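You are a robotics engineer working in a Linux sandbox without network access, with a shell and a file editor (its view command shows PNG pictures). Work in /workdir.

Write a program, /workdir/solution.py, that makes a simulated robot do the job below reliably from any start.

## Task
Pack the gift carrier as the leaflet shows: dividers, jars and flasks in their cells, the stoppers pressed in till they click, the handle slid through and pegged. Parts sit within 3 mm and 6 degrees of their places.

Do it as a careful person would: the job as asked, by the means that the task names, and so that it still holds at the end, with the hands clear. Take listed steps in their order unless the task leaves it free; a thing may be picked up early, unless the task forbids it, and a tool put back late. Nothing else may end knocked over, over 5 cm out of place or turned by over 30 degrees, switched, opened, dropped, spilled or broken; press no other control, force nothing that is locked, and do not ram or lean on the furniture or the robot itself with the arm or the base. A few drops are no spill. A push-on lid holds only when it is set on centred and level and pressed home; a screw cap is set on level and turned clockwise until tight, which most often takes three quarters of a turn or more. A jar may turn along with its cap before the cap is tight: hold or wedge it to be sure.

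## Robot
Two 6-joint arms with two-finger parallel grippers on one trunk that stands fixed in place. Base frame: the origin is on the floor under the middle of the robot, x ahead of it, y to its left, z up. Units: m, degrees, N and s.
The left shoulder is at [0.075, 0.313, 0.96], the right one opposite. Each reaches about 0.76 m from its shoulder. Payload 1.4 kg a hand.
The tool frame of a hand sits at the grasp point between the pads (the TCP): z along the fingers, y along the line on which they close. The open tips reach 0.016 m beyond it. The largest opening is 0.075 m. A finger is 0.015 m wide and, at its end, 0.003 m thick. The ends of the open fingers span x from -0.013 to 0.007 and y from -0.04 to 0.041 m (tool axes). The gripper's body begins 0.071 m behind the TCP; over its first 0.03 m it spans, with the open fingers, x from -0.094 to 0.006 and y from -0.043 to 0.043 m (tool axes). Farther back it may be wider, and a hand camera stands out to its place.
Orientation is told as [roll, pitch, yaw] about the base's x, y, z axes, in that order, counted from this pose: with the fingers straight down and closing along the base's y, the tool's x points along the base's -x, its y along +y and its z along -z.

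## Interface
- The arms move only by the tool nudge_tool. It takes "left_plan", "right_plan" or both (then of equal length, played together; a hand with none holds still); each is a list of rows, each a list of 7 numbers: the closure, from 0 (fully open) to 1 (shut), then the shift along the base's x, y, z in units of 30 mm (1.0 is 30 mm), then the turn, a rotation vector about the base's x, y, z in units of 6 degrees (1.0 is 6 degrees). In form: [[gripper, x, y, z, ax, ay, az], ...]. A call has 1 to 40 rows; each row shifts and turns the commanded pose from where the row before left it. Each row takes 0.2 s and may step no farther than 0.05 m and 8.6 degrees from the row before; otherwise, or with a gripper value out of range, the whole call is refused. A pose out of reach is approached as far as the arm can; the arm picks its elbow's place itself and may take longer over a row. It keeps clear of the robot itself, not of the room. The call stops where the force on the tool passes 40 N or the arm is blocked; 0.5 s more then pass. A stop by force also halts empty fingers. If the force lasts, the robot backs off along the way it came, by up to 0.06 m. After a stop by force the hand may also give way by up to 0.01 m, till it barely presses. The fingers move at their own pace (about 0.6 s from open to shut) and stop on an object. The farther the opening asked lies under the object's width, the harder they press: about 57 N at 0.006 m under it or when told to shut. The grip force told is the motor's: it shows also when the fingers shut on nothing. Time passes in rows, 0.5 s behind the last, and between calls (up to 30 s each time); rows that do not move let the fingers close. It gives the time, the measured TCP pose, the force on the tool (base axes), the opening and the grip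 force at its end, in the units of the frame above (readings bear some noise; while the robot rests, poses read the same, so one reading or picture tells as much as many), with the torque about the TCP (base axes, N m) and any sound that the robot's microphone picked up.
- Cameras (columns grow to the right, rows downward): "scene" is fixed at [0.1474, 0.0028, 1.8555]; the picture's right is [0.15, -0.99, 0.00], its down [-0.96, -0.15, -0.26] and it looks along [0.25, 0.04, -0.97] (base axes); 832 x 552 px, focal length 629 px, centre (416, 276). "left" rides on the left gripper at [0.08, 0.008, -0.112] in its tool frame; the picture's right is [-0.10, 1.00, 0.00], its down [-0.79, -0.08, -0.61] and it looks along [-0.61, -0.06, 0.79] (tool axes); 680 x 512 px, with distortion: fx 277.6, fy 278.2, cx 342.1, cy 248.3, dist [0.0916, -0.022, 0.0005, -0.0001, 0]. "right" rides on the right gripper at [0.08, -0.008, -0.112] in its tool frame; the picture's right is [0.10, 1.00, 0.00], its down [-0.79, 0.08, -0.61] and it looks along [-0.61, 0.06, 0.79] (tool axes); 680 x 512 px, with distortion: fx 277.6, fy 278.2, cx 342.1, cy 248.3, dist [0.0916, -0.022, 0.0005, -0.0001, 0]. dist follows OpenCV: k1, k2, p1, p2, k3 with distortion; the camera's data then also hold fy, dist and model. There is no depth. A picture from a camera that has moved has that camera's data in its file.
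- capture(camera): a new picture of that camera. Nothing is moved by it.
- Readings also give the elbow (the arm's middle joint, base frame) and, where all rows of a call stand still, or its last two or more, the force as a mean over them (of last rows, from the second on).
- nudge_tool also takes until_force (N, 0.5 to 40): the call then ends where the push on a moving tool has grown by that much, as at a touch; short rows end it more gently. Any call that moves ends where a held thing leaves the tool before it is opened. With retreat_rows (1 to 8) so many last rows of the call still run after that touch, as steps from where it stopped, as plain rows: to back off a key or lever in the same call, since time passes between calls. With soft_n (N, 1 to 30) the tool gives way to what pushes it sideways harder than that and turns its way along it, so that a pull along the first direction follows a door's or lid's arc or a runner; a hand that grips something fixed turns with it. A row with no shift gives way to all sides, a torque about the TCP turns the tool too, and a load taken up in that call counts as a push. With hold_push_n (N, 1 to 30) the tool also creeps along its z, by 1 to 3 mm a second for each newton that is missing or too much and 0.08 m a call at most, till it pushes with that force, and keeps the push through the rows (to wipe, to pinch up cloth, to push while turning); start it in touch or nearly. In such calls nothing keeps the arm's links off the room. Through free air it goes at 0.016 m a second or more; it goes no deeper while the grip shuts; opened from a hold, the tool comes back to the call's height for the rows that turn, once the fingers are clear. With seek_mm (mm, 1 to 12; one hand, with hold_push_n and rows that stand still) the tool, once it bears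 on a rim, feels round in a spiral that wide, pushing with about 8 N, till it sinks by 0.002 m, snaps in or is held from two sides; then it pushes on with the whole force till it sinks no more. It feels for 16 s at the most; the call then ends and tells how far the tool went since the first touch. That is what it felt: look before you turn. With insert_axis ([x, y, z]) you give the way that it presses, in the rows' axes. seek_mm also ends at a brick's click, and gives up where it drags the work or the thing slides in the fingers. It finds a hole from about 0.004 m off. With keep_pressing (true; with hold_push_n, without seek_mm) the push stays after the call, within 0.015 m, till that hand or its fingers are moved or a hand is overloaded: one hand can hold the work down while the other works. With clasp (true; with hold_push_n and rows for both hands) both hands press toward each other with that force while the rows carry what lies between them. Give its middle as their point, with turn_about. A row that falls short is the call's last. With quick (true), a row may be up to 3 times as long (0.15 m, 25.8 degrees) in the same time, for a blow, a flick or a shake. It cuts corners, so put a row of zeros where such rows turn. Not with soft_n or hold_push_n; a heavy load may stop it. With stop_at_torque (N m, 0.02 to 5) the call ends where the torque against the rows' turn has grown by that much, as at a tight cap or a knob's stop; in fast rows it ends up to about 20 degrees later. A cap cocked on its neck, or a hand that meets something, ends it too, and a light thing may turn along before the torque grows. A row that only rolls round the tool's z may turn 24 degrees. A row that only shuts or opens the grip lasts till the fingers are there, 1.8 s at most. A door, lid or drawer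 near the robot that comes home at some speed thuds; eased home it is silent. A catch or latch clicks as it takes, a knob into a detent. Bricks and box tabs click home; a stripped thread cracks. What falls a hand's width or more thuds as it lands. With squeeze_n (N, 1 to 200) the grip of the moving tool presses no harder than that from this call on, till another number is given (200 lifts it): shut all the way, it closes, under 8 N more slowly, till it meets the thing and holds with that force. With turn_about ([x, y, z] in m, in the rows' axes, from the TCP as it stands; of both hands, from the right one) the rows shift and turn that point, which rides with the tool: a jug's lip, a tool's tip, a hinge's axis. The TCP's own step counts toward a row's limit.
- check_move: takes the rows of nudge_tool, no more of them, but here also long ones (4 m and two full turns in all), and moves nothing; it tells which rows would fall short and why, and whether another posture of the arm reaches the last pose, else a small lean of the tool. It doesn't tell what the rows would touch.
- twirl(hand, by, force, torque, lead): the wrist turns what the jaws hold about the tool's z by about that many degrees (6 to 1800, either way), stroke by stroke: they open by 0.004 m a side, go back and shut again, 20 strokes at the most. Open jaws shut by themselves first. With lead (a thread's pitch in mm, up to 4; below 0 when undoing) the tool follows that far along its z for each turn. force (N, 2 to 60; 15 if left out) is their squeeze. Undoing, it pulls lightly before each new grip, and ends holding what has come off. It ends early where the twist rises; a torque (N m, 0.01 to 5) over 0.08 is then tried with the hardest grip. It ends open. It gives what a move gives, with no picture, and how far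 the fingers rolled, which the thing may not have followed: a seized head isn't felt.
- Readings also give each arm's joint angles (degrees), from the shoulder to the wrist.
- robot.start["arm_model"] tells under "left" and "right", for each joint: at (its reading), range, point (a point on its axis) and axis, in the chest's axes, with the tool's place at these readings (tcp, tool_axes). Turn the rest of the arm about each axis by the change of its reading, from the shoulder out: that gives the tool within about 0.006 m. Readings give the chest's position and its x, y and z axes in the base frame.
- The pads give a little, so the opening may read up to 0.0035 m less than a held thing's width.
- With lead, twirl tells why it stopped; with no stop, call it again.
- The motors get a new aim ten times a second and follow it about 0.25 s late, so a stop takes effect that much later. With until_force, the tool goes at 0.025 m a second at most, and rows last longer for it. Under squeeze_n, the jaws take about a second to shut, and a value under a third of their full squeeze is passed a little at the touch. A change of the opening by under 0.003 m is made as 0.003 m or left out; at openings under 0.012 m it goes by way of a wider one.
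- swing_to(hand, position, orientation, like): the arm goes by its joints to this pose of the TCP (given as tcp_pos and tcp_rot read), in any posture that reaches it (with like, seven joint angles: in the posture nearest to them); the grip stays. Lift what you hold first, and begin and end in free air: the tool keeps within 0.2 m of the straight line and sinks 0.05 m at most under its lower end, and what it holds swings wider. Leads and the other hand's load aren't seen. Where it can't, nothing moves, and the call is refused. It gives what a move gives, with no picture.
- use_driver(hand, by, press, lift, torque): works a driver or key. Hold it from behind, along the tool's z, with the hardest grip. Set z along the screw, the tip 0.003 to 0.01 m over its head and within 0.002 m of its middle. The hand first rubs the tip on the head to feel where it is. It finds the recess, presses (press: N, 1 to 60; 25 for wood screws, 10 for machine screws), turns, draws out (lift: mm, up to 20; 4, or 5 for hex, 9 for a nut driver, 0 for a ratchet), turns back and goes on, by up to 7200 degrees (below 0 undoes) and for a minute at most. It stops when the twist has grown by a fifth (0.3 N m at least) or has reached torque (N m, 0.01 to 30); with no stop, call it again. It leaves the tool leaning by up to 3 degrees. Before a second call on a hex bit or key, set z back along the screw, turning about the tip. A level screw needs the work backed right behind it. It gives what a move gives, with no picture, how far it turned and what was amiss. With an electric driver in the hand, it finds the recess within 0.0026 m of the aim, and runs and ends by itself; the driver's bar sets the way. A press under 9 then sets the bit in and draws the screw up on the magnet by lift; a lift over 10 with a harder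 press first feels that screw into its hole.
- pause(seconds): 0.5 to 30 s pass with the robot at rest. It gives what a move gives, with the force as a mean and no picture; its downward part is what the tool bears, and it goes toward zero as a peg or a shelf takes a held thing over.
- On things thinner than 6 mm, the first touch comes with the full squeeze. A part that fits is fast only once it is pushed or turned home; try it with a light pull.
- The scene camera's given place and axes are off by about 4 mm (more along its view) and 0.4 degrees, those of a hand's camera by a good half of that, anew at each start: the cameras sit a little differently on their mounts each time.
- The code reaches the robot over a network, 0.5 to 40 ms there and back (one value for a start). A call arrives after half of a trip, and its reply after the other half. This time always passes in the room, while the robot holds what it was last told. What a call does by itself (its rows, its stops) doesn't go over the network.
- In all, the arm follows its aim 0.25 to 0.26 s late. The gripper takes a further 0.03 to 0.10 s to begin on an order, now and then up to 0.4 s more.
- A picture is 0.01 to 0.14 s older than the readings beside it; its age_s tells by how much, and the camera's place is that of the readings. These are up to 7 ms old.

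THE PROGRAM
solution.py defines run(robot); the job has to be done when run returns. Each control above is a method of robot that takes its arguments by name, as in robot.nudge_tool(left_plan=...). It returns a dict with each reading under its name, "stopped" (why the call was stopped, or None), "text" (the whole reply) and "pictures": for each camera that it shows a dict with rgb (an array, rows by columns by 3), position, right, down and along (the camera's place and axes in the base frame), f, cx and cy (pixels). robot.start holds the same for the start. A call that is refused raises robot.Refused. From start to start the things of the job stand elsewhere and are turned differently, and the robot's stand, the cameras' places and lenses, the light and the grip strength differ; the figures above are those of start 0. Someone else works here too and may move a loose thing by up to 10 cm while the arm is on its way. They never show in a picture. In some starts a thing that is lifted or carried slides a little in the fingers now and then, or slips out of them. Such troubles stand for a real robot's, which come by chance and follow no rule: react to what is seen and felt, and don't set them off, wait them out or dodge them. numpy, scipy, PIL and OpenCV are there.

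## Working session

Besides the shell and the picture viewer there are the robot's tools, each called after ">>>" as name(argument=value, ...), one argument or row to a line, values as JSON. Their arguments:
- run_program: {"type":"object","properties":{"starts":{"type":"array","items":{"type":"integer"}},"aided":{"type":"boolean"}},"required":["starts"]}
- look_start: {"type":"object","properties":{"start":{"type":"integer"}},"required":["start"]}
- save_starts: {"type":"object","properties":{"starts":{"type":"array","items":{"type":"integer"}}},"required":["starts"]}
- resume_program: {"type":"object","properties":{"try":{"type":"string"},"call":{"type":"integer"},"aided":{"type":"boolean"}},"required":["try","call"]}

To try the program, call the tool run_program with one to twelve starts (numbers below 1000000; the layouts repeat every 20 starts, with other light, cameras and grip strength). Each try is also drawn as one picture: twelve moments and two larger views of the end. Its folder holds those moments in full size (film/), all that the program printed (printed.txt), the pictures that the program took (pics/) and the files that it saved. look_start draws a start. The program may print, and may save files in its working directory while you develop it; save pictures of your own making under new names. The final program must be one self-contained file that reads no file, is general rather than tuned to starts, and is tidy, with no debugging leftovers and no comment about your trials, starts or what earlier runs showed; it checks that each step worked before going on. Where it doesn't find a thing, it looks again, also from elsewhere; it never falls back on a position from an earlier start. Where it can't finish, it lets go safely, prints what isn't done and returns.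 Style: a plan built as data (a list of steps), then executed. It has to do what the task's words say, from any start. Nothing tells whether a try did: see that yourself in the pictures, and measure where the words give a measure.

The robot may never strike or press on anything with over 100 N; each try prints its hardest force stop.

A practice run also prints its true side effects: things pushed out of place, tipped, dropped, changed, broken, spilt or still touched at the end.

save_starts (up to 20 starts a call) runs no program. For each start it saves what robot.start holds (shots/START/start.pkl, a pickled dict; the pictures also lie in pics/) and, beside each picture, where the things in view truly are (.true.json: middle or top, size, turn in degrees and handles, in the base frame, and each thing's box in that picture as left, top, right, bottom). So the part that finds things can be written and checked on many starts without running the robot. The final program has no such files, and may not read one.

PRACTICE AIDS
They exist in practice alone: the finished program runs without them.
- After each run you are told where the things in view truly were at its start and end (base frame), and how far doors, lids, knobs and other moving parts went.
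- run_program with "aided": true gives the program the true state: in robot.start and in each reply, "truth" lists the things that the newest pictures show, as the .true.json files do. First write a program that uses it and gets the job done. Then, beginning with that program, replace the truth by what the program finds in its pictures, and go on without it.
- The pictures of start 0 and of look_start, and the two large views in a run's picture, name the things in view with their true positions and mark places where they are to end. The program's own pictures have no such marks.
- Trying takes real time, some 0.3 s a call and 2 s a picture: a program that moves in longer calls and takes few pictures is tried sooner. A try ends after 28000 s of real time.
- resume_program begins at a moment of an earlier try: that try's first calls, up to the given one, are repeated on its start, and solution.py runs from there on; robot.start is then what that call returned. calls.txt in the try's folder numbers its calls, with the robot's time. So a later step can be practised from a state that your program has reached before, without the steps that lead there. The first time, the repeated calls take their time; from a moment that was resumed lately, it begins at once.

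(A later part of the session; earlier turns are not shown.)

```bash
cd /workdir; cat src/a_base* src/b_chain* src/c_view* src/d_shape*
```

```text
"""Packs the gift carrier as its leaflet shows.

The arms read their poses some degrees off, so the program first calibrates them from their own
cameras. It then finds every part by matching its outline in several pictures, and works through
PLAN. Lengths are in metres and angles in radians; poses are 4x4 matrices in the base frame.
"""
import copy
import itertools

import cv2
import numpy as np
from scipy import sparse
from scipy.sparse.csgraph import connected_components, dijkstra
from scipy.spatial.transform import Rotation

MM = 0.001
DEG = np.pi / 180
EX, EY, EZ = np.eye(3)
DOWN = np.diag([-1.0, 1.0, -1.0])
SIDES = {"left": 1, "right": -1}
TABLE = 0.760
BOARD = 0.770


class Trouble(Exception):
    """An action did not work out; the step that it belongs to may be tried again."""


# ---------------------------------------------------------------- geometry

def dot(a, b):
    return np.einsum("...i,...i", a, b)


def norm(v):
    return np.sqrt(dot(v, v))


def unit(v):
    v = np.asarray(v, float)
    return v / (norm(v)[..., None] + 1e-12)


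def wrap(angle):
    return (angle + np.pi) % (2 * np.pi) - np.pi


def turn(vector):
    return Rotation.from_rotvec(np.reshape(vector, (-1, 3))).as_matrix().reshape(*np.shape(vector), 3)


def pose(R=np.eye(3), p=(0, 0, 0)):
    R, p = np.asarray(R, float), np.asarray(p, float)
    T = np.zeros(np.broadcast_shapes(R.shape[:-2], p.shape[:-1]) + (4, 4))
    T[..., :3, :3], T[..., :3, 3], T[..., 3, 3] = R, p, 1
    return T


def inverse(T):
    R = np.swapaxes(T[..., :3, :3], -1, -2)
    return pose(R, -(R @ T[..., :3, 3:])[..., 0])


def carry(T, points):
    """The points of a body that has pose T, or each of a stack of poses."""
    return points @ np.swapaxes(T[..., :3, :3], -1, -2) + T[..., None, :3, 3]


def moved(T, shift):
    return pose(T[..., :3, :3], T[..., :3, 3] + shift)


def step_to(A, B):
    """The shift and the turn, in base axes, that lead from pose A to pose B."""
    shift, spin = B[..., :3, 3] - A[..., :3, 3], B[..., :3, :3] @ np.swapaxes(A[..., :3, :3], -1, -2)
    return np.concatenate([shift, Rotation.from_matrix(spin.reshape(-1, 3, 3)).as_rotvec().reshape(shift.shape)], -1)


def stepped(T, step):
    return pose(turn(step[..., 3:]) @ T[..., :3, :3], T[..., :3, 3] + step[..., :3])


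def angle_between(a, b):
    return np.arccos(np.clip(dot(unit(a), unit(b)), -1, 1))


def heading(v):
    return np.arctan2(v[..., 1], v[..., 0])


def squared_up(R):
    U, _, V = np.linalg.svd(R)
    return U @ V


# ---------------------------------------------------------------- kinematics

class Chain:
    """Kinematics of one arm, with the errors of its readings.

    Its six angles are the yaw, three pitches, the wrist's swing and the tool's roll. `errors` holds
    the joints' offsets, their sag under the arm's weight, the camera's seat and the arm's stand, six
    numbers each.
    """

    def __init__(self, start, side):
        model = start["arm_model"][side]
        chest = np.array(start["chest axes"]).T
        real = [0, 1, 3, 4, 5, 6]
        points = np.array(model["point"])[real] @ chest.T + start["chest position"]
        axes = unit(np.array(model["axis"])[real] @ chest.T)
        tool = pose(squared_up(chest @ np.array(model["tool_axes"]).T), chest @ model["tcp"] + start["chest position"])
        wrist = points[4] + axes[4] * ((points[5] - points[4]) @ axes[4])
        self.base = np.array([points[0, 0], points[0, 1], points[1, 2]])
        self.links = norm(np.diff([self.base, *points[1:4], wrist], axis=0))
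        self.wrist = carry(inverse(tool), wrist[None])[0]
        here = self.angles(tool)
        sign = np.sign(np.sum(self.frames(here)[2] * axes, axis=1))
        travel = (np.array(model["range"]) - np.array(model["at"])[:, None])[real] * DEG
        ends = here[:, None] + sign[:, None] * travel
        self.low, self.high = ends.min(axis=1), ends.max(axis=1)
        self.low[2] = 8 * DEG
        look = Rotation.from_euler("xyz", [-37.73, 0, 90 + 5.6 * SIDES[side]], degrees=True)
        self.given_mount = pose(look.as_matrix(), [0.0797, 0.0078 * SIDES[side], -0.112])
        self.errors = np.zeros(24)

    def angles(self, T):
        """Joint angles for a tool pose, or for a stack of them; NaN where the arm is too short."""
        R = T[..., :3, :3]
        w = T[..., :3, 3] + R @ self.wrist - self.base
        yaw = heading(w)
        out = np.stack([np.cos(yaw), np.sin(yaw), 0 * yaw], -1)
        z = R[..., 2]
        dip = np.arctan2(-z[..., 2], dot(z, out))
        swing = np.arcsin(np.clip(dot(z, np.cross(EZ, out)), -1, 1))
        across = np.sin(dip)[..., None] * out + np.cos(dip)[..., None] * EZ
        roll = np.arctan2(dot(across, R[..., 1]), -dot(across, R[..., 0]))
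        l0, l1, l2, l3 = self.links
        r = norm(w[..., :2]) - l0 - l3 * np.cos(dip)
        h = -w[..., 2] - l3 * np.sin(dip)
        with np.errstate(invalid="ignore"):
            elbow = np.arccos((r * r + h * h - l1 * l1 - l2 * l2) / (2 * l1 * l2))
        shoulder = np.arctan2(h, r) - np.arctan2(l2 * np.sin(elbow), l1 + l2 * np.cos(elbow))
        return np.stack([yaw, shoulder, elbow, wrap(dip - shoulder - elbow), swing, roll], -1)

    def frames(self, q):
        """The tool's pose, and a point and the axis of each joint."""
        cos, sin = np.cos(q)[..., None], np.sin(q)[..., None]
        out = cos[..., 0, :] * EX + sin[..., 0, :] * EY
        side = np.cross(EZ, out)
        points, dip = [self.base + 0 * out], 0 * q[..., :1]
        for k, length in enumerate(self.links):
            dip = dip + (q[..., k:k + 1] if k else 0)
            ahead = np.cos(dip) * out - np.sin(dip) * EZ
            points.append(points[-1] + length * ahead)
        across = np.sin(dip) * out + np.cos(dip) * EZ
        z = cos[..., 4, :] * ahead + sin[..., 4, :] * side
        y = cos[..., 4, :] * side - sin[..., 4, :] * ahead
        R = np.stack([sin[..., 5, :] * y - cos[..., 5, :] * across, sin[..., 5, :] * across + cos[..., 5, :] * y, z], -1)
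        axes = np.stack([EZ + 0 * out, side, side, side, across, z], -2)
        return pose(R, points[-1] - R @ self.wrist), np.stack(points + points[-1:], -2), axes

    def tool(self, q):
        return self.frames(q)[0]

    def weight(self, q):
        """The torque of the arm's own weight on each joint."""
        tool, points, axes = self.frames(q)
        p = np.moveaxis(points, -2, 0)
        middles = [(p[1] + p[2]) / 2, (p[2] + p[3]) / 2, p[3], p[4], p[4] + 0.06 * tool[..., :3, 2]]
        torque = np.zeros(q.shape)
        for link, (middle, mass) in enumerate(zip(middles, (1.5, 1.0, 0.5, 0.4, 0.7))):
            about = dot(np.cross(middle[..., None, :] - points, -9.81 * mass * EZ), axes)
            torque[..., :link + 2] += about[..., :link + 2]
        return torque

    def slip(self, q):
        """How far the joints truly lie from their readings."""
        return self.errors[:6] + self.errors[6:12] * self.weight(q)

    def true_angles(self, read):
        q = self.angles(read)
        return q + self.slip(q)

    def as_read(self, q):
        """The tool pose that is read when the joints truly stand at q."""
        return self.tool(q - self.slip(q - self.errors[:6]))

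    def slack(self, q):
        """How far the joints are from their ends; negative out of reach."""
        q = q - self.errors[:6]
        return np.nan_to_num(np.minimum(q - self.low, self.high - q).min(axis=-1), nan=-1)

    @property
    def mount(self):
        return stepped(self.given_mount, self.errors[12:18])

    @property
    def stand(self):
        return stepped(np.eye(4), self.errors[18:])

    def solve(self, T):
        """True joint angles for a true tool pose."""
        return self.angles(inverse(self.stand) @ T)

    def place(self, q):
        """The true tool pose at true joint angles."""
        return self.stand @ self.tool(q)

    def camera(self, read):
        return self.place(self.true_angles(read)) @ self.mount


# ---------------------------------------------------------------- pictures

class View:
    """A picture, with the best known pose of its camera and the pose and opening that were read of each hand."""

    def __init__(self, name, picture, hands=None):
        self.name, self.hands = name, hands
        self.rgb = np.ascontiguousarray(picture["rgb"])
        self.focal = np.array([picture["f"], picture.get("fy", picture["f"])])
        self.centre = np.array([picture["cx"], picture["cy"]])
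        self.dist = np.array(picture.get("dist", np.zeros(5)), float)
        axes = squared_up(np.stack([picture["right"], picture["down"], picture["along"]], 1))
        self.T = pose(axes, picture["position"])
        self.size = np.array(self.rgb.shape[1::-1])
        self.cache = {}
        self.cover([])

    def project(self, points):
        """Pixels of points in the base frame; far outside for what the camera cannot see."""
        x, y, depth = (points @ axis - self.T[:3, 3] @ axis for axis in self.T[:3, :3].T)
        x, y = x / np.maximum(depth, 1e-6), y / np.maximum(depth, 1e-6)
        r2 = np.minimum(x * x + y * y, 3.0)
        k1, k2, p1, p2, k3 = self.dist
        gain = 1 + r2 * (k1 + r2 * (k2 + r2 * k3))
        u = x * gain + 2 * p1 * x * y + p2 * (r2 + 2 * x * x)
        v = y * gain + 2 * p2 * x * y + p1 * (r2 + 2 * y * y)
        return np.stack([u * self.focal[0] + self.centre[0], v * self.focal[1] + self.centre[1]], -1).clip(-2e4, 2e4)

    def cover(self, pieces):
        """Marks what convex pieces of the robot, given as sets of points, take up in the picture."""
        self.pieces, covered = pieces, np.zeros(self.rgb.shape[:2], np.uint8)
        covered[[0, -1]] = covered[:, [0, -1]] = 1
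        for points in pieces:
            points = points[(points - self.T[:3, 3]) @ self.T[:3, 2] > 0.01]
            if len(points):
                cv2.fillConvexPoly(covered, cv2.convexHull(np.round(self.project(points)).astype(np.int32)), 1)
        self.free = 1 - cv2.dilate(covered, np.ones((7, 7)))

    def normalised(self, pixels):
        K = np.array([[self.focal[0], 0, self.centre[0]], [0, self.focal[1], self.centre[1]], [0, 0, 1]])
        return cv2.undistortPointsIter(np.float64(pixels)[:, None], K, self.dist, None, None, (3, 30, 1e-8))[:, 0]

    def rays(self, normalised):
        return unit(np.c_[normalised, np.ones(len(normalised))] @ self.T[:3, :3].T)


def sample(image, pixels):
    """Values of an image at an array of pixels; 0 outside."""
    flat = pixels.reshape(-1, 2).astype(np.float32)
    padded = np.resize(flat, (len(flat) // 1024 + 1, 1024, 2))
    values = cv2.remap(image, padded, None, cv2.INTER_LINEAR)
    return values.reshape(-1, *image.shape[2:])[:len(flat)].reshape(pixels.shape[:-1] + image.shape[2:])


# ---------------------------------------------------------------- shapes

class Solids:
    """Boxes and upright cylinders, each with a pose and half sizes, for questions of room and sight."""

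    def __init__(self, poses=(), halves=(), round_=()):
        self.poses = np.reshape(poses, (-1, 4, 4))
        self.halves = np.reshape(halves, (-1, 3))
        self.round = np.array(round_, bool)

    def __add__(self, other):
        return Solids(np.r_[self.poses, other.poses], np.r_[self.halves, other.halves], np.r_[self.round, other.round])

    def at(self, T):
        return Solids(T @ self.poses, self.halves, self.round)

    def gap(self, points, radii=0.0, most=0.03):
        """From each ball to the nearest solid, up to `most`; negative inside."""
        flat = np.ascontiguousarray(points.reshape(-1, 3).T, np.float32)
        radii = np.broadcast_to(np.float32(radii), points.shape[:-1]).ravel()
        least = np.full(len(radii), most, np.float32)
        low, high = flat - (radii + most), flat + (radii + most)
        extents = (np.abs(self.poses[:, :3, :3]) @ self.halves[..., None])[..., 0]
        starts, ends = np.float32(self.poses[:, :3, 3] - extents), np.float32(self.poses[:, :3, 3] + extents)
        within = (starts < high.max(axis=1, initial=-9)) & (ends > low.min(axis=1, initial=9))
        for k in np.flatnonzero(within.all(axis=1)):
            near = np.flatnonzero((low[2] < ends[k, 2]) & (low[1] < ends[k, 1]) & (high[1] > starts[k, 1])
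                                  & (low[0] < ends[k, 0]) & (high[0] > starts[k, 0]))
            T, half = np.float32(self.poses[k]), np.float32(self.halves[k])
            local = T[:3, :3].T @ (flat[:, near] - T[:3, 3:])
            if self.round[k]:
                out = np.array([np.hypot(local[0], local[1]) - half[0], np.abs(local[2]) - half[2]])
            else:
                out = np.abs(local) - half[:, None]
            gap = np.sqrt(np.sum(np.maximum(out, 0) ** 2, axis=0)) + np.minimum(out.max(axis=0), 0)
            least[near] = np.minimum(least[near], gap - radii[near])
        return least.reshape(points.shape[:-1])

    def skins(self, spacing):
        """Points on the surface of each solid."""
        skins = []
        for T, half, is_round in zip(self.poses, self.halves, self.round):
            x, y, z = (np.linspace(-h, h, int(2 * h / spacing) + 2) for h in half)
            if is_round:
                points = np.array([(*p, h) for p in circle(half[0], int(6.3 * half[0] / spacing) + 8) for h in z])
            else:
                points = np.array(list(itertools.product(x, y, z)))
                points = points[(np.abs(points) == half).any(axis=1)]
            skins.append(carry(T, points))
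        return skins

    def hides(self, points, eye, inset=0.6 * MM):
        """Whether a solid stands between the eye and each point."""
        middle = points.mean(axis=0)
        apart = self.poses[:, :3, 3] - middle
        along = np.clip(apart @ (eye - middle) / dot(eye - middle, eye - middle), 0, 1)
        near = norm(apart - along[:, None] * (eye - middle)) < norm(self.halves) + norm(points - middle).max()
        back, is_round = inverse(self.poses[near]), self.round[near]
        start = np.moveaxis(carry(back, points), -1, 0).copy()
        way = np.moveaxis(carry(back, eye[None]), -1, 0) - start + 1e-12
        half = (self.halves[near] - inset).T[..., None]
        low, high = (-half - start) / way, (half - start) / way
        enter, leave = np.minimum(low, high), np.maximum(low, high)
        (x, y, _), (u, v, _) = start[:, is_round], way[:, is_round]
        a, b = u * u + v * v, u * x + v * y
        root = np.sqrt(np.maximum(b * b - a * (x * x + y * y - half[0, is_round] ** 2), 0))
        enter[:2, is_round], leave[:2, is_round] = (-b - root) / a, (-b + root) / a
        return (np.maximum(enter.max(axis=0), 0) < np.minimum(leave.min(axis=0), 1)).any(axis=0)


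def box(x, y, z):
    """A box from its spans in millimetres."""
    spans = np.sort(np.array([x, y, z], float), axis=1) * MM
    return Solids([pose(p=spans.mean(axis=1))], [np.diff(spans)[:, 0] / 2], [False])


def drum(radius, low, high, x=0):
    return Solids([pose(p=[x * MM, 0, (low + high) / 2 * MM])], np.array([radius, radius, (high - low) / 2]) * MM, [True])


def rod(a, b, radius):
    z = unit(b - a)
    x = unit(np.cross(z, np.eye(3)[np.argmin(np.abs(z))]))
    return Solids([pose(np.c_[x, np.cross(z, x), z], (a + b) / 2)], [radius, radius, norm(b - a) / 2], [True])


def prism(corners, axis, span, hollow=False, sides=True):
    """The edges of a polygon swept along an axis, in millimetres: both ends and the normals of both faces."""
    corners = np.array(corners, float)
    flat = np.insert(corners, axis, 0, axis=1)
    along = np.eye(3)[axis]
    ahead = np.roll(flat, -1, axis=0)
    way = np.sign(np.cross(flat, ahead).sum(axis=0) @ along) * (-1 if hollow else 1)
    out = unit(np.cross(ahead - flat, along)) * way
    low, high = sorted(span)
    edges = [np.stack([flat + along * at, ahead + along * at, out, along * face + 0 * out], 1) for at, face in ((low, -1), (high, 1))]
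    if sides:
        edges.append(np.stack([flat + along * low, flat + along * high, out, np.roll(out, 1, axis=0)], 1))
    return np.concatenate(edges)


def block(x, y, z):
    return prism(oblong(x, y), 2, z)


def hole(radius, x, y, height):
    """The edge of a round hole in a level face."""
    return prism(circle(radius, 12, (x, y)), 2, (height, height), hollow=True, sides=False)[12:]


def oblong(a, b):
    return [(a[0], b[0]), (a[1], b[0]), (a[1], b[1]), (a[0], b[1])]


def mirrored(half):
    """A polygon from its half at positive first coordinates."""
    return list(half) + [(-a, b) for a, b in reversed(half)]


def circle(radius, count, centre=(0, 0)):
    angles = np.arange(count) * 2 * np.pi / count
    return np.c_[np.cos(angles), np.sin(angles)] * radius + centre


class Shape:
    """A rigid thing: its solids, its sharp edges and the flanks of what is round about its z axis.

    `rims` are (radius, height, face) with face 1 for a rim seen from above and -1 from below; `flanks` are
    pairs of (radius, height). All are given in millimetres. Glassware names what is `opaque` in it.
    """

    def __init__(self, solids, edges=(), rims=(), flanks=(), spacing=3.0, opaque=None):
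        self.solids = sum(solids, Solids())
        self.opaque = sum(opaque or solids, Solids())
        rows = []
        for a, b, *normals in np.concatenate(edges) if len(edges) else ():
            count = max(1, round(norm(b - a) / spacing))
            rows += [[(a + (b - a) * (k + 0.5) / count) * MM, unit(b - a), *normals] for k in range(count)]
        for radius, height, face in rims:
            for x, y in circle(1, max(10, round(6.3 * radius / spacing))):
                rows.append([np.array([x * radius, y * radius, height]) * MM, (-y, x, 0), (x, y, 0), EZ * face])
        self.marks = np.array(rows, float).reshape(-1, 4, 3)
        rows = []
        for a, b in np.array(flanks, float).reshape(-1, 2, 2):
            count = max(1, round(norm(b - a) / spacing))
            rows += [[*(a + (b - a) * (k + 0.5) / count) * MM, *unit(b - a)] for k in range(count)]
        self.flanks = np.array(rows).reshape(-1, 4)

    def outline(self, eye):
        """Points and tangents of the edges, and which face an eye, or each of a stack of eyes, in the own frame."""
        eye = eye[..., None, :]
        sight = eye - self.marks[:, 0]
        facing = np.maximum(dot(sight, self.marks[:, 2]), dot(sight, self.marks[:, 3])) > 0
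        points, tangents, seen = [self.marks[:, 0] + 0 * eye], [self.marks[:, 1] + 0 * eye], [facing]
        radius, height, outward, upward = self.flanks.T
        cosine = (radius + outward / upward * (eye[..., 2] - height)) / (norm(eye[..., :2]) + 1e-9)
        for way in (-1, 1):
            angle = heading(eye) + way * np.arccos(np.clip(cosine, -1, 1))
            radial = np.stack([np.cos(angle), np.sin(angle), 0 * angle], -1)
            points.append(radial * radius[:, None] + height[:, None] * EZ)
            tangents.append(radial * outward[:, None] + upward[:, None] * EZ)
            seen.append(np.abs(cosine) < 0.95)
        return np.concatenate(points, -2), np.concatenate(tangents, -2), np.concatenate(seen, -1)
```

```bash
cd /workdir; cat src/e_parts* src/f_fit*
```

```text
# ---------------------------------------------------------------- the things of the job
# Each has its origin in the middle of its underside as it stands in the carrier, and x along its length.

def carrier_shape():
    solids = [box((-104, 104), (-71.5, 71.5), (0, 5))]
    edges = [prism(oblong((-96.3, 96.3), (-63.7, 63.7)), 2, (5, 5), hollow=True, sides=False)[4:]]
    for s in (1, -1):
        end, side = (s * 104.2, s * 96.3), (s * 71.5, s * 63.7)
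        solids += [box((-104, 104), side, (0, 49.2)), box(end, (-71.5, 71.5), (0, 49.2)), box(end, (-20, 20), (0, 140.3)),
                   box(end, (-20, 20), (159.7, 172)), box(end, (7.8, 20), (140, 160)), box(end, (-20, -7.8), (140, 160))]
        edges += [prism(oblong((-104.2, 104.2), (0, 49.2)), 1, side),
                  prism(mirrored([(63.7, 0), (63.7, 49.2), (20, 49.2), (20, 172.1)]), 0, end),
                  prism(oblong((-7.8, 7.8), (140.3, 159.7)), 0, end, hollow=True)]
    return Shape(solids, edges, spacing=5)


def divider_shape(half_outline):
    length = max(x for x, _ in half_outline)
    return Shape([box((-length, length), (-1.5, 1.5), (0, 56))], [prism(mirrored(half_outline), 1, (-1.5, 1.5))], spacing=4)


def handle_shape():
    edges = [block((-128, 128), (-7, 7), (0, 18)), hole(3.6, -116, 0, 18), hole(3.6, 116, 0, 18)]
    for s in (1, -1):
        edges.append(prism(oblong((-4, 4), (3, 15)), 0, (s * 134, s * 134), sides=False)[(4 if s > 0 else 0):][:4])
        edges.append([[(s * 128, y * 7, 9 + z * 9), (s * 134, y * 4, 9 + z * 6), (s, 2 * y, 0), (s, 0, 2 * z)]
                      for y in (1, -1) for z in (1, -1)])
    return Shape([box((-128, 128), (-7, 7), (0, 18)), box((-134, 134), (-4, 4), (3, 15))], edges, spacing=4)


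def board_shape(width, depth, fittings, holes):
    blocks = [((-width / 2, width / 2), (-depth / 2, depth / 2), (-10, -0.5))] + fittings
    return Shape([box(*b) for b in blocks], [block(*b) for b in blocks] + [hole(*h) for h in holes], spacing=8)


CARRIER = carrier_shape()
LONG_DIVIDER = divider_shape([(90.5, 0), (95.5, 5), (95.5, 56), (36.5, 56), (34.4, 51), (34.4, 28),
                              (30.6, 28), (30.6, 51), (28.5, 56)])
SHORT_DIVIDER = divider_shape([(1.9, 28), (1.9, 5), (4, 0), (58, 0), (63, 5), (63, 53.5), (60.5, 56)])
HANDLE = handle_shape()
JAR = Shape([drum(28, 0, 74), drum(23, 74, 96)], rims=[(22.9, 95.7, 1), (22.9, 83, -1), (24, 3, -1)],
            flanks=[((22.9, 83), (22.9, 95)), ((25.5, 5), (25.5, 66)), ((25.5, 69), (20.9, 77)), ((27.9, 8), (27.9, 66))],
            opaque=[drum(24.8, 4, 68), drum(19.5, 68, 83), drum(22.6, 83.3, 95.4)])
FLASK = Shape([drum(28, 0, 58), drum(23, 58, 68), drum(17.5, 68, 78), drum(12.3, 78, 115)],
              rims=[(12.9, 75.6, 1), (12, 115, 1), (24, 2, -1)],
              flanks=[((24.6, 5), (24.6, 52)), ((23.5, 55), (13, 75)), ((27.9, 8), (27.9, 54)), ((26.2, 58), (14.1, 79)),
                      ((11.8, 84), (12.5, 112)), ((8.1, 101), (8.1, 113))],
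              opaque=[drum(24, 3, 53), drum(18, 53, 64), drum(12, 64, 75)])
STOPPER = Shape([drum(12.3, 13, 27), drum(7.3, 0, 13)], rims=[(12.3, 26.2, 1), (12.2, 13.1, -1), (6.7, 0.3, -1)],
                flanks=[((12.3, 13.5), (12.3, 26)), ((7.3, 2), (7.3, 13))], spacing=2,
                opaque=[drum(12.3, 13, 26.3), drum(7, 0, 13)])
PEG = Shape([drum(6.9, 24, 40), drum(3, 0, 24)], rims=[(6.8, 39.6, 1), (6.5, 24.2, -1), (1.8, 0.3, -1)],
            flanks=[((6.9, 25), (6.9, 39)), ((3.05, 5), (3.05, 24)), ((2, 0.5), (3.05, 4.5))], spacing=1.5,
            opaque=[drum(6.9, 24, 40), drum(3, 4, 24)])
GLASS_BOARD = board_shape(270, 270, [((-110, 110), (-115, -85), (0, 13.7))], [(8.1, x, -100, 13.7) for x in (-88, 0, 88)])
CARD_BOARD = board_shape(
    280, 270,
    [((-x, x), (y + s * 2.2, y + s * 7.8), (0, 11.7)) for x, y in ((80, 110), (55, 60), (55, 12)) for s in (1, -1)]
    + [((x - 5, x + 5), (-60, -20), (0, 8)) for x in (-80, 80)] + [((-70, 70), (-115, -85), (0, 26))],
    [(3.6, x, -100, 26) for x in (-35, 35)])


def resting(height=0.0, tilt=0.0, roll=0.0):
    """The pose of a thing at rest, seen from the ground under it; in millimetres and degrees."""
    return pose(turn(EY * tilt * DEG) @ turn(EX * roll * DEG), EZ * height * MM)


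def grips(width, places, leans, depths=(0,), cost=0.0):
    """Ways to hold a thing: the tool's pose in the thing's frame, the width between the pads and a cost.

    The pads close along the thing's y on one of the `places`, which lies `depths` millimetres beyond the tool's
    origin, and the fingers lean by one of the `leans` from pointing down. Later depths cost more.
    """
    return [(pose(turn(EY * lean * DEG) @ DOWN, np.array(place) * MM) @ pose(p=np.array([-0.5, 0, -depth]) * MM),
             width * MM, cost + 0.3 * rank)
            for place in places for lean in leans for rank, depth in enumerate(depths)]


class Kind:
    """A sort of thing, with its poses at rest and the ways to hold it.

    `mark` is the part of it that has the colour `tint`: a hue in degrees and a lightness in relation to the boards,
    each followed by its spread. A match of its outline is beyond doubt from the score `sure` on.
    """

    def __init__(self, name, shape, tint, rests, holds, mark=None, sure=0.58, filled=False):
        self.name, self.shape, self.tint, self.rests, self.filled = name, shape, tint, rests, filled
        self.mark, self.sure = mark or shape.solids, sure
        self.patch = Solids(self.mark.poses, 0.7 * self.mark.halves, self.mark.round).skins(6 * MM)[0]
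        self.round = bool(shape.solids.round.all())
        self.skin = np.concatenate(shape.solids.skins(9 * MM))
        self.middle = (self.skin.min(axis=0) + self.skin.max(axis=0)) / 2
        self.radius = norm(self.skin - self.middle).max()
        self.centre = self.mark.poses[0, :3, 3]
        self.core = self.middle + 0.7 * (self.skin - self.middle)
        spins = turn(np.arange(0, 360, 12 if self.round else 180)[:, None] * EZ * DEG)
        if shape is HANDLE:
            spins = np.r_[spins, spins @ turn(np.pi * EX)]
        self.twins = pose(spins, self.middle - spins @ self.middle if shape is HANDLE else np.zeros(3))
        self.stopovers = rests[:2 if filled else 0 if tint is CARD else 1] + [resting(12.3, 90), resting(20.8, 110)] * (shape is STOPPER)
        self.grips, self.widths, self.costs = (np.array(column) for column in zip(*holds))


def end_to_end(length):
    """Ways to hold a small round thing by both its ends."""
    across = pose(turn(EX * 90 * DEG), EZ * length / 2 * MM)
    return [(across @ grip, *rest) for grip, *rest in grips(length, up(0), [0], (10, 12.5), cost=1)]


def up(*heights):
    return [(0, 0, height) for height in heights]


def along(places, y, z):
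    return [(s * x, y, z) for x in places for s in ((1, -1) if x else (1,))]


def jar_kind(name, tint):
    holds = (grips(46, up(90), range(-84, 85, 7), (2, 7)) + grips(56, up(40, 52), range(-133, 134, 14), cost=1))
    return Kind(name, JAR, tint, [resting(), resting(28, 90)], holds, drum(23, 83, 96), 0.48, True)


GREEN, WOOD, CARD = (140, 25, 0.75, 0.6), (70, 9, 0.9, 0.5), (65.5, 3.5, 0.75, 0.15)
KINDS = {kind.name: kind for kind in [
    Kind("carrier", CARRIER, WOOD, [resting()], grips(7.8, along((0, 25, 50), -67.6, 38), range(-30, 31, 10)),
         box((-104, 104), (-71.5, 71.5), (0, 20))),
    Kind("long divider", LONG_DIVIDER, CARD, [resting(), resting(1.5, roll=90)],
         grips(3, along((0, 12, 50), 0, 47), range(-42, 43, 7), (3, 7))),
    Kind("short divider", SHORT_DIVIDER, CARD, [resting(), resting(1.5, roll=90)],
         grips(3, along((18, 28, 38), 0, 47), range(-42, 43, 7), (3, 7))),
    Kind("handle", HANDLE, (58, 3.5, 0.75, 0.2), [resting(8), resting(), resting(7, roll=90), resting(15, roll=90)],
         grips(14, along((118,), 0, 9), range(-56, 57, 7), (5, 8)) + grips(14, along((0, 40), 0, 9), range(-45, 46, 15), (8,))),
    jar_kind("ajvar jar", (42, 6, 0.8, 0.3)),
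    jar_kind("plum butter jar", (-22, 20, 0.7, 0.4)),
    jar_kind("apricot jar", (59.5, 3.5, 1.11, 0.09)),
    Kind("flask", FLASK, (76, 10, 0.73, 0.1), [resting(), resting(28, 91)],
         grips(24, up(100), range(-84, 85, 7), (0, 6)) + grips(56, up(36, 48), range(-133, 134, 14), cost=1),
         drum(25, 10, 60), 0.48, True),
    Kind("peg", PEG, (45, 6, 0.73, 0.25), [resting(6.9, 90), resting(), resting(40, 180)],
         grips(13.8, up(32.5), range(-175, 176, 7), (9, 11, 13)) + end_to_end(40), drum(6.9, 24, 40)),
    Kind("stopper", STOPPER, (57, 6, 0.58, 0.22), [resting(), resting(6.5, 67), resting(27, 180), resting(12.3, 90)],
         grips(24.6, up(20.5), range(-175, 176, 7), (9, 11.5)) + end_to_end(27), drum(12.3, 13, 27), 0.55)]}
CONTENTS = {"short divider": 2, "flask": 3, "peg": 2, "stopper": 3}
BERTHS = {"long divider": [(1, 0, 110, 0)], "short divider": [(1, 0, 60, 0), (1, 0, 12, 0)],
          "stopper": [(0, x, -100, 0.5) for x in (-88, 0, 88)], "peg": [(1, x, -100, 2) for x in (-35, 35)]}


class Thing:
    def __init__(self, kind, T):
        self.kind, self.T, self.step = kind, T, None
        self.handicap, self.way_out = np.zeros((2, len(kind.grips))), 40 * MM * EZ

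    @property
    def solids(self):
        return self.kind.shape.solids.at(self.T)

    @property
    def opaque(self):
        return self.kind.shape.opaque.at(self.T)

    @property
    def middle(self):
        return carry(self.T, self.kind.middle[None])[0]

    def twin_near(self, T):
        """Of the poses in which the thing looks the same as now, the one nearest to T."""
        if self.kind.round:
            return self.T @ pose(turn(EZ * heading(self.T[:3, :3].T @ T[:3, 0])))
        return min(self.T @ self.kind.twins, key=lambda twin: norm(step_to(twin, T)[3:]))


# ---------------------------------------------------------------- the hand

OPEN = 75 * MM
FINGER = np.array([(16, 6, -5, 2.5), (0, 6.7, -20, 4.6), (-13, 7.4, -32, 7), (-35, 8, -53, 15.5),
                   (-47, 8.6, -80, 20.5), (-55, 9, -86, 24), (-72, 10, -86, 24)])


def hand_solids(side):
    """The hand without its fingers: plate, plug, motor, and the camera on its rod."""
    y = 8 * SIDES[side]
    return (box((-94, 10), (-43, 43), (-86, -62)) + box((-94, -72), (-20, 20), (-108, -86)) + drum(29, -200, -86, x=-44)
            + box((-16, 75), (y - 4, y + 4), (-127, -119)) + box((72, 98), (y - 10, y + 10), (-134, -106)))


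def finger_pieces(opening):
    """Both fingers as convex sets of points; FINGER lists height, front, back and thickness."""
    rings = np.array([[(x, y, z) for x in (front, back) for y in (0, thick)] for z, front, back, thick in FINGER]) * MM
    pieces = [np.concatenate(np.linspace(a, b, 3)) for a, b in zip(rings, rings[1:])]
    return [(piece + EY * opening / 2) * [1, s, 1] for piece in pieces for s in (1, -1)]


def finger_balls():
    rows = []
    for z in (14, 10, 5, 0, -6, -13, -21, -30, -40, -50, -60):
        front, back, thick = (np.interp(-z, -FINGER[:, 0], FINGER[:, k]) for k in (1, 2, 3))
        count = int((front - back - thick) / max(0.8 * thick, 6)) + 2
        rows += [(x, thick / 2, z, thick / 2) for x in np.linspace(back + thick / 2, front - thick / 2, count)]
    return np.array(rows)


FINGER_BALLS = finger_balls()


def hand_balls(side):
    """Balls that fill the shut hand: middles, radii, and how they move as it opens.

    The farther from the tips, the more they allow for error.
    """
    y = 8 * SIDES[side]
    rows = np.array([*FINGER_BALLS, *FINGER_BALLS * [1, -1, 1, 1],
                     *[(x, s, -74, 13) for x in np.linspace(-83, -1, 6) for s in np.linspace(-32, 32, 5)],
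                     *[(x, s, z, 4) for x in (-91, 7) for s in (-40, 40) for z in (-66, -82)],
                     *[(-44, 0, z, 30) for z in range(-100, -190, -20)], (-83, -10, -98, 13), (-83, 10, -98, 13),
                     *[(x, y, -123, 5) for x in range(-8, 75, 11)], (85, y, -120, 15)])
    rows[:, 3] += 0.025 * norm(rows[:, :3] - [0, 0, 16])
    moving = np.arange(len(rows)) < 2 * len(FINGER_BALLS)
    return rows[:, :3] * MM, rows[:, 3] * MM, np.outer(np.sign(rows[:, 1]) * moving / 2, EY)


def finger_outline(opening):
    """The edges by which a hand's camera sees its own open fingers."""
    corners = np.array([(6.2, 0, 15.35), (6.2, 2.8, 15.35), (7.4, 6.85, -13.1), (8.5, 21.25, -50.6),
                        (-5.4, 0, 15.35), (-28.6, 0, -15.6)]) + EY * opening / 2 / MM
    edges = [[corners[a] * [1, s, 1], corners[b] * [1, s, 1], EX, EX] for a, b in ((0, 1), (1, 2), (2, 3), (4, 5)) for s in (1, -1)]
    return Shape([], [edges], spacing=1.2)


# ---------------------------------------------------------------- matching outlines

def lab_image(view):
    if "lab" not in view.cache:
        smooth = cv2.GaussianBlur(view.rgb.astype(np.float32) / 255, (0, 0), 0.6)
        view.cache["lab"] = cv2.cvtColor(smooth, cv2.COLOR_RGB2Lab)
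    return view.cache["lab"]


def in_sight(view, points, others):
    """Which points the view shows, with the robot and the solids `others` in the way."""
    seen = sample(view.free, np.round(view.project(points))) > 0
    if seen.any():
        seen[seen] = ~others.hides(points[seen], view.T[:3, 3])
    return seen


def edge_peaks(view, pixels, normals, reach):
    """The five strongest edges across each outline point: their offsets in pixels and strengths from 0 to 1."""
    offsets = np.arange(-reach - 1.5, reach + 1.6, 0.5)
    line = pixels[:, None] + normals[:, None] * offsets[:, None]
    aside = (normals[:, ::-1] * [-1.3, 1.3])[:, None]
    profile = sum(sample(lab_image(view), line + k * aside) for k in (-1, 0, 1)) / 3
    slope = norm(profile[:, 2:] - profile[:, :-2])
    before, middle, after = slope[:, :-2], slope[:, 1:-1], slope[:, 2:]
    peak = (middle > before) & (middle >= after) & (sample(view.free, np.round(line[:, 2:-2])) > 0)
    where = offsets[2:-2] + 0.25 * (before - after) / np.minimum(before - 2 * middle + after, -1e-6) * peak
    strength = peak * middle ** 2 / (middle ** 2 + 2.5 ** 2)
    best = np.argsort(-strength, axis=1)[:, :5]
    return np.take_along_axis(where, best, 1).T, np.take_along_axis(strength, best, 1).T


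def outline_terms(shape, T, view, others, reach):
    """How each seen outline point moves across its edge with the pose, and the edges found near it."""
    points, tangents, seen = shape.outline(carry(inverse(T), view.T[None, :3, 3])[0])
    points, tangents = carry(T, points[seen]), tangents[seen] @ T[:3, :3].T
    seen = in_sight(view, points, others + shape.opaque.at(T))
    seen &= np.abs(dot(unit(points - view.T[:3, 3]), tangents)) < 0.97
    points, tangents = points[seen], tangents[seen]
    if not len(points):
        return np.zeros((6, 0)), np.zeros((5, 0)), np.zeros((5, 0))
    pixels = view.project(points)
    normals = unit(view.project(points + 1e-4 * tangents) - pixels)[:, ::-1] * [-1, 1]
    by_shift = np.stack([dot((view.project(points + 1e-5 * axis) - pixels), normals) for axis in np.eye(3)], 1) / 1e-5
    motion = np.c_[by_shift, np.cross(points - T[:3, 3], by_shift)]
    return motion.T, *edge_peaks(view, pixels, normals, reach)


class Match:
    """A pose, the share of its outline that lies on edges, the count of outline points and the pose's covariance."""

    def __init__(self, T, score=0.0, count=0, covariance=np.eye(6)):
        self.T, self.score, self.count, self.covariance = T, score, count, covariance


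def freedom(shift, spin, R=np.eye(3)):
    """The ways in which a pose may be off: spreads in millimetres and degrees along and about the axes of R."""
    spreads = np.r_[np.broadcast_to(shift, 3) * MM, np.broadcast_to(spin, 3) * DEG]
    return (np.kron(np.eye(2), R) * spreads)[:, spreads > 0]


def fit(shape, T, views, ways, others=Solids(), reaches=(8, 3), seeds=400):
    """The pose near T at which the shape's outline lies best on the edges in the views."""
    start, total = T, np.zeros(ways.shape[1])
    draw = np.random.default_rng(0)
    for round_, reach in enumerate(reaches):
        terms = [outline_terms(shape, T, view, others, reach) for view in views]
        count = sum(motion.shape[1] for motion, _, _ in terms)
        if count < 8:
            return Match(start)
        motion, where, strength = (np.hstack(part) for part in zip(*terms))
        motion, where, strength = ways.T @ motion, where[:, None], strength[:, None]
        share = min(1, 200 / count)

        def agreement(changes, blur):
            miss = where - changes @ motion
            return miss, strength * np.exp(-0.5 * (miss / blur) ** 2)

        changes = np.zeros((1, len(total)))
        if reach > 3:
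            grid = np.arange(-2 * reach, 2 * reach + 1) / 2
            table = (strength * np.exp(-0.5 * ((where - grid[:, None]) / 1.3) ** 2)).max(axis=0)
            table[[0, -1]] = table.mean()
            drawn = draw.normal(size=(seeds, len(total))) * draw.uniform(0.2, 1.3, (seeds, 1)) / (1 + 2 * round_)
            cells = np.clip(2 * (drawn @ motion + reach) + 0.5, 0, len(grid) - 1).astype(int)
            changes = np.r_[changes, drawn[np.argsort(-table[cells, np.arange(count)].sum(axis=1))[:5]]]
        for blur in (2.0, 1.5, 1.2, 1.0, 1.0) if reach > 3 else (1.2, 1.0, 0.8, 0.8, 0.8):
            miss, weights = agreement(changes, blur)
            pull = np.sum(weights ** 2 * miss, axis=0) / (np.sum(weights ** 2, axis=0) + 1e-12)
            weighted = motion * (share / blur ** 2 * weights.max(axis=0))[:, None]
            H = weighted @ motion.T + np.eye(len(total))
            changes = changes + np.linalg.solve(H, weighted @ pull[..., None] - (total + changes)[..., None])[..., 0]
        scores = agreement(changes, 1.0)[1].max(axis=0).mean(axis=-1)
        best = np.argmax(share * count * scores - 0.5 * dot(total + changes, total + changes))
        total = total + changes[best]
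        T = stepped(start, ways @ total)
    return Match(T, scores[best], count, ways @ np.linalg.inv(H[best]) @ ways.T)
```

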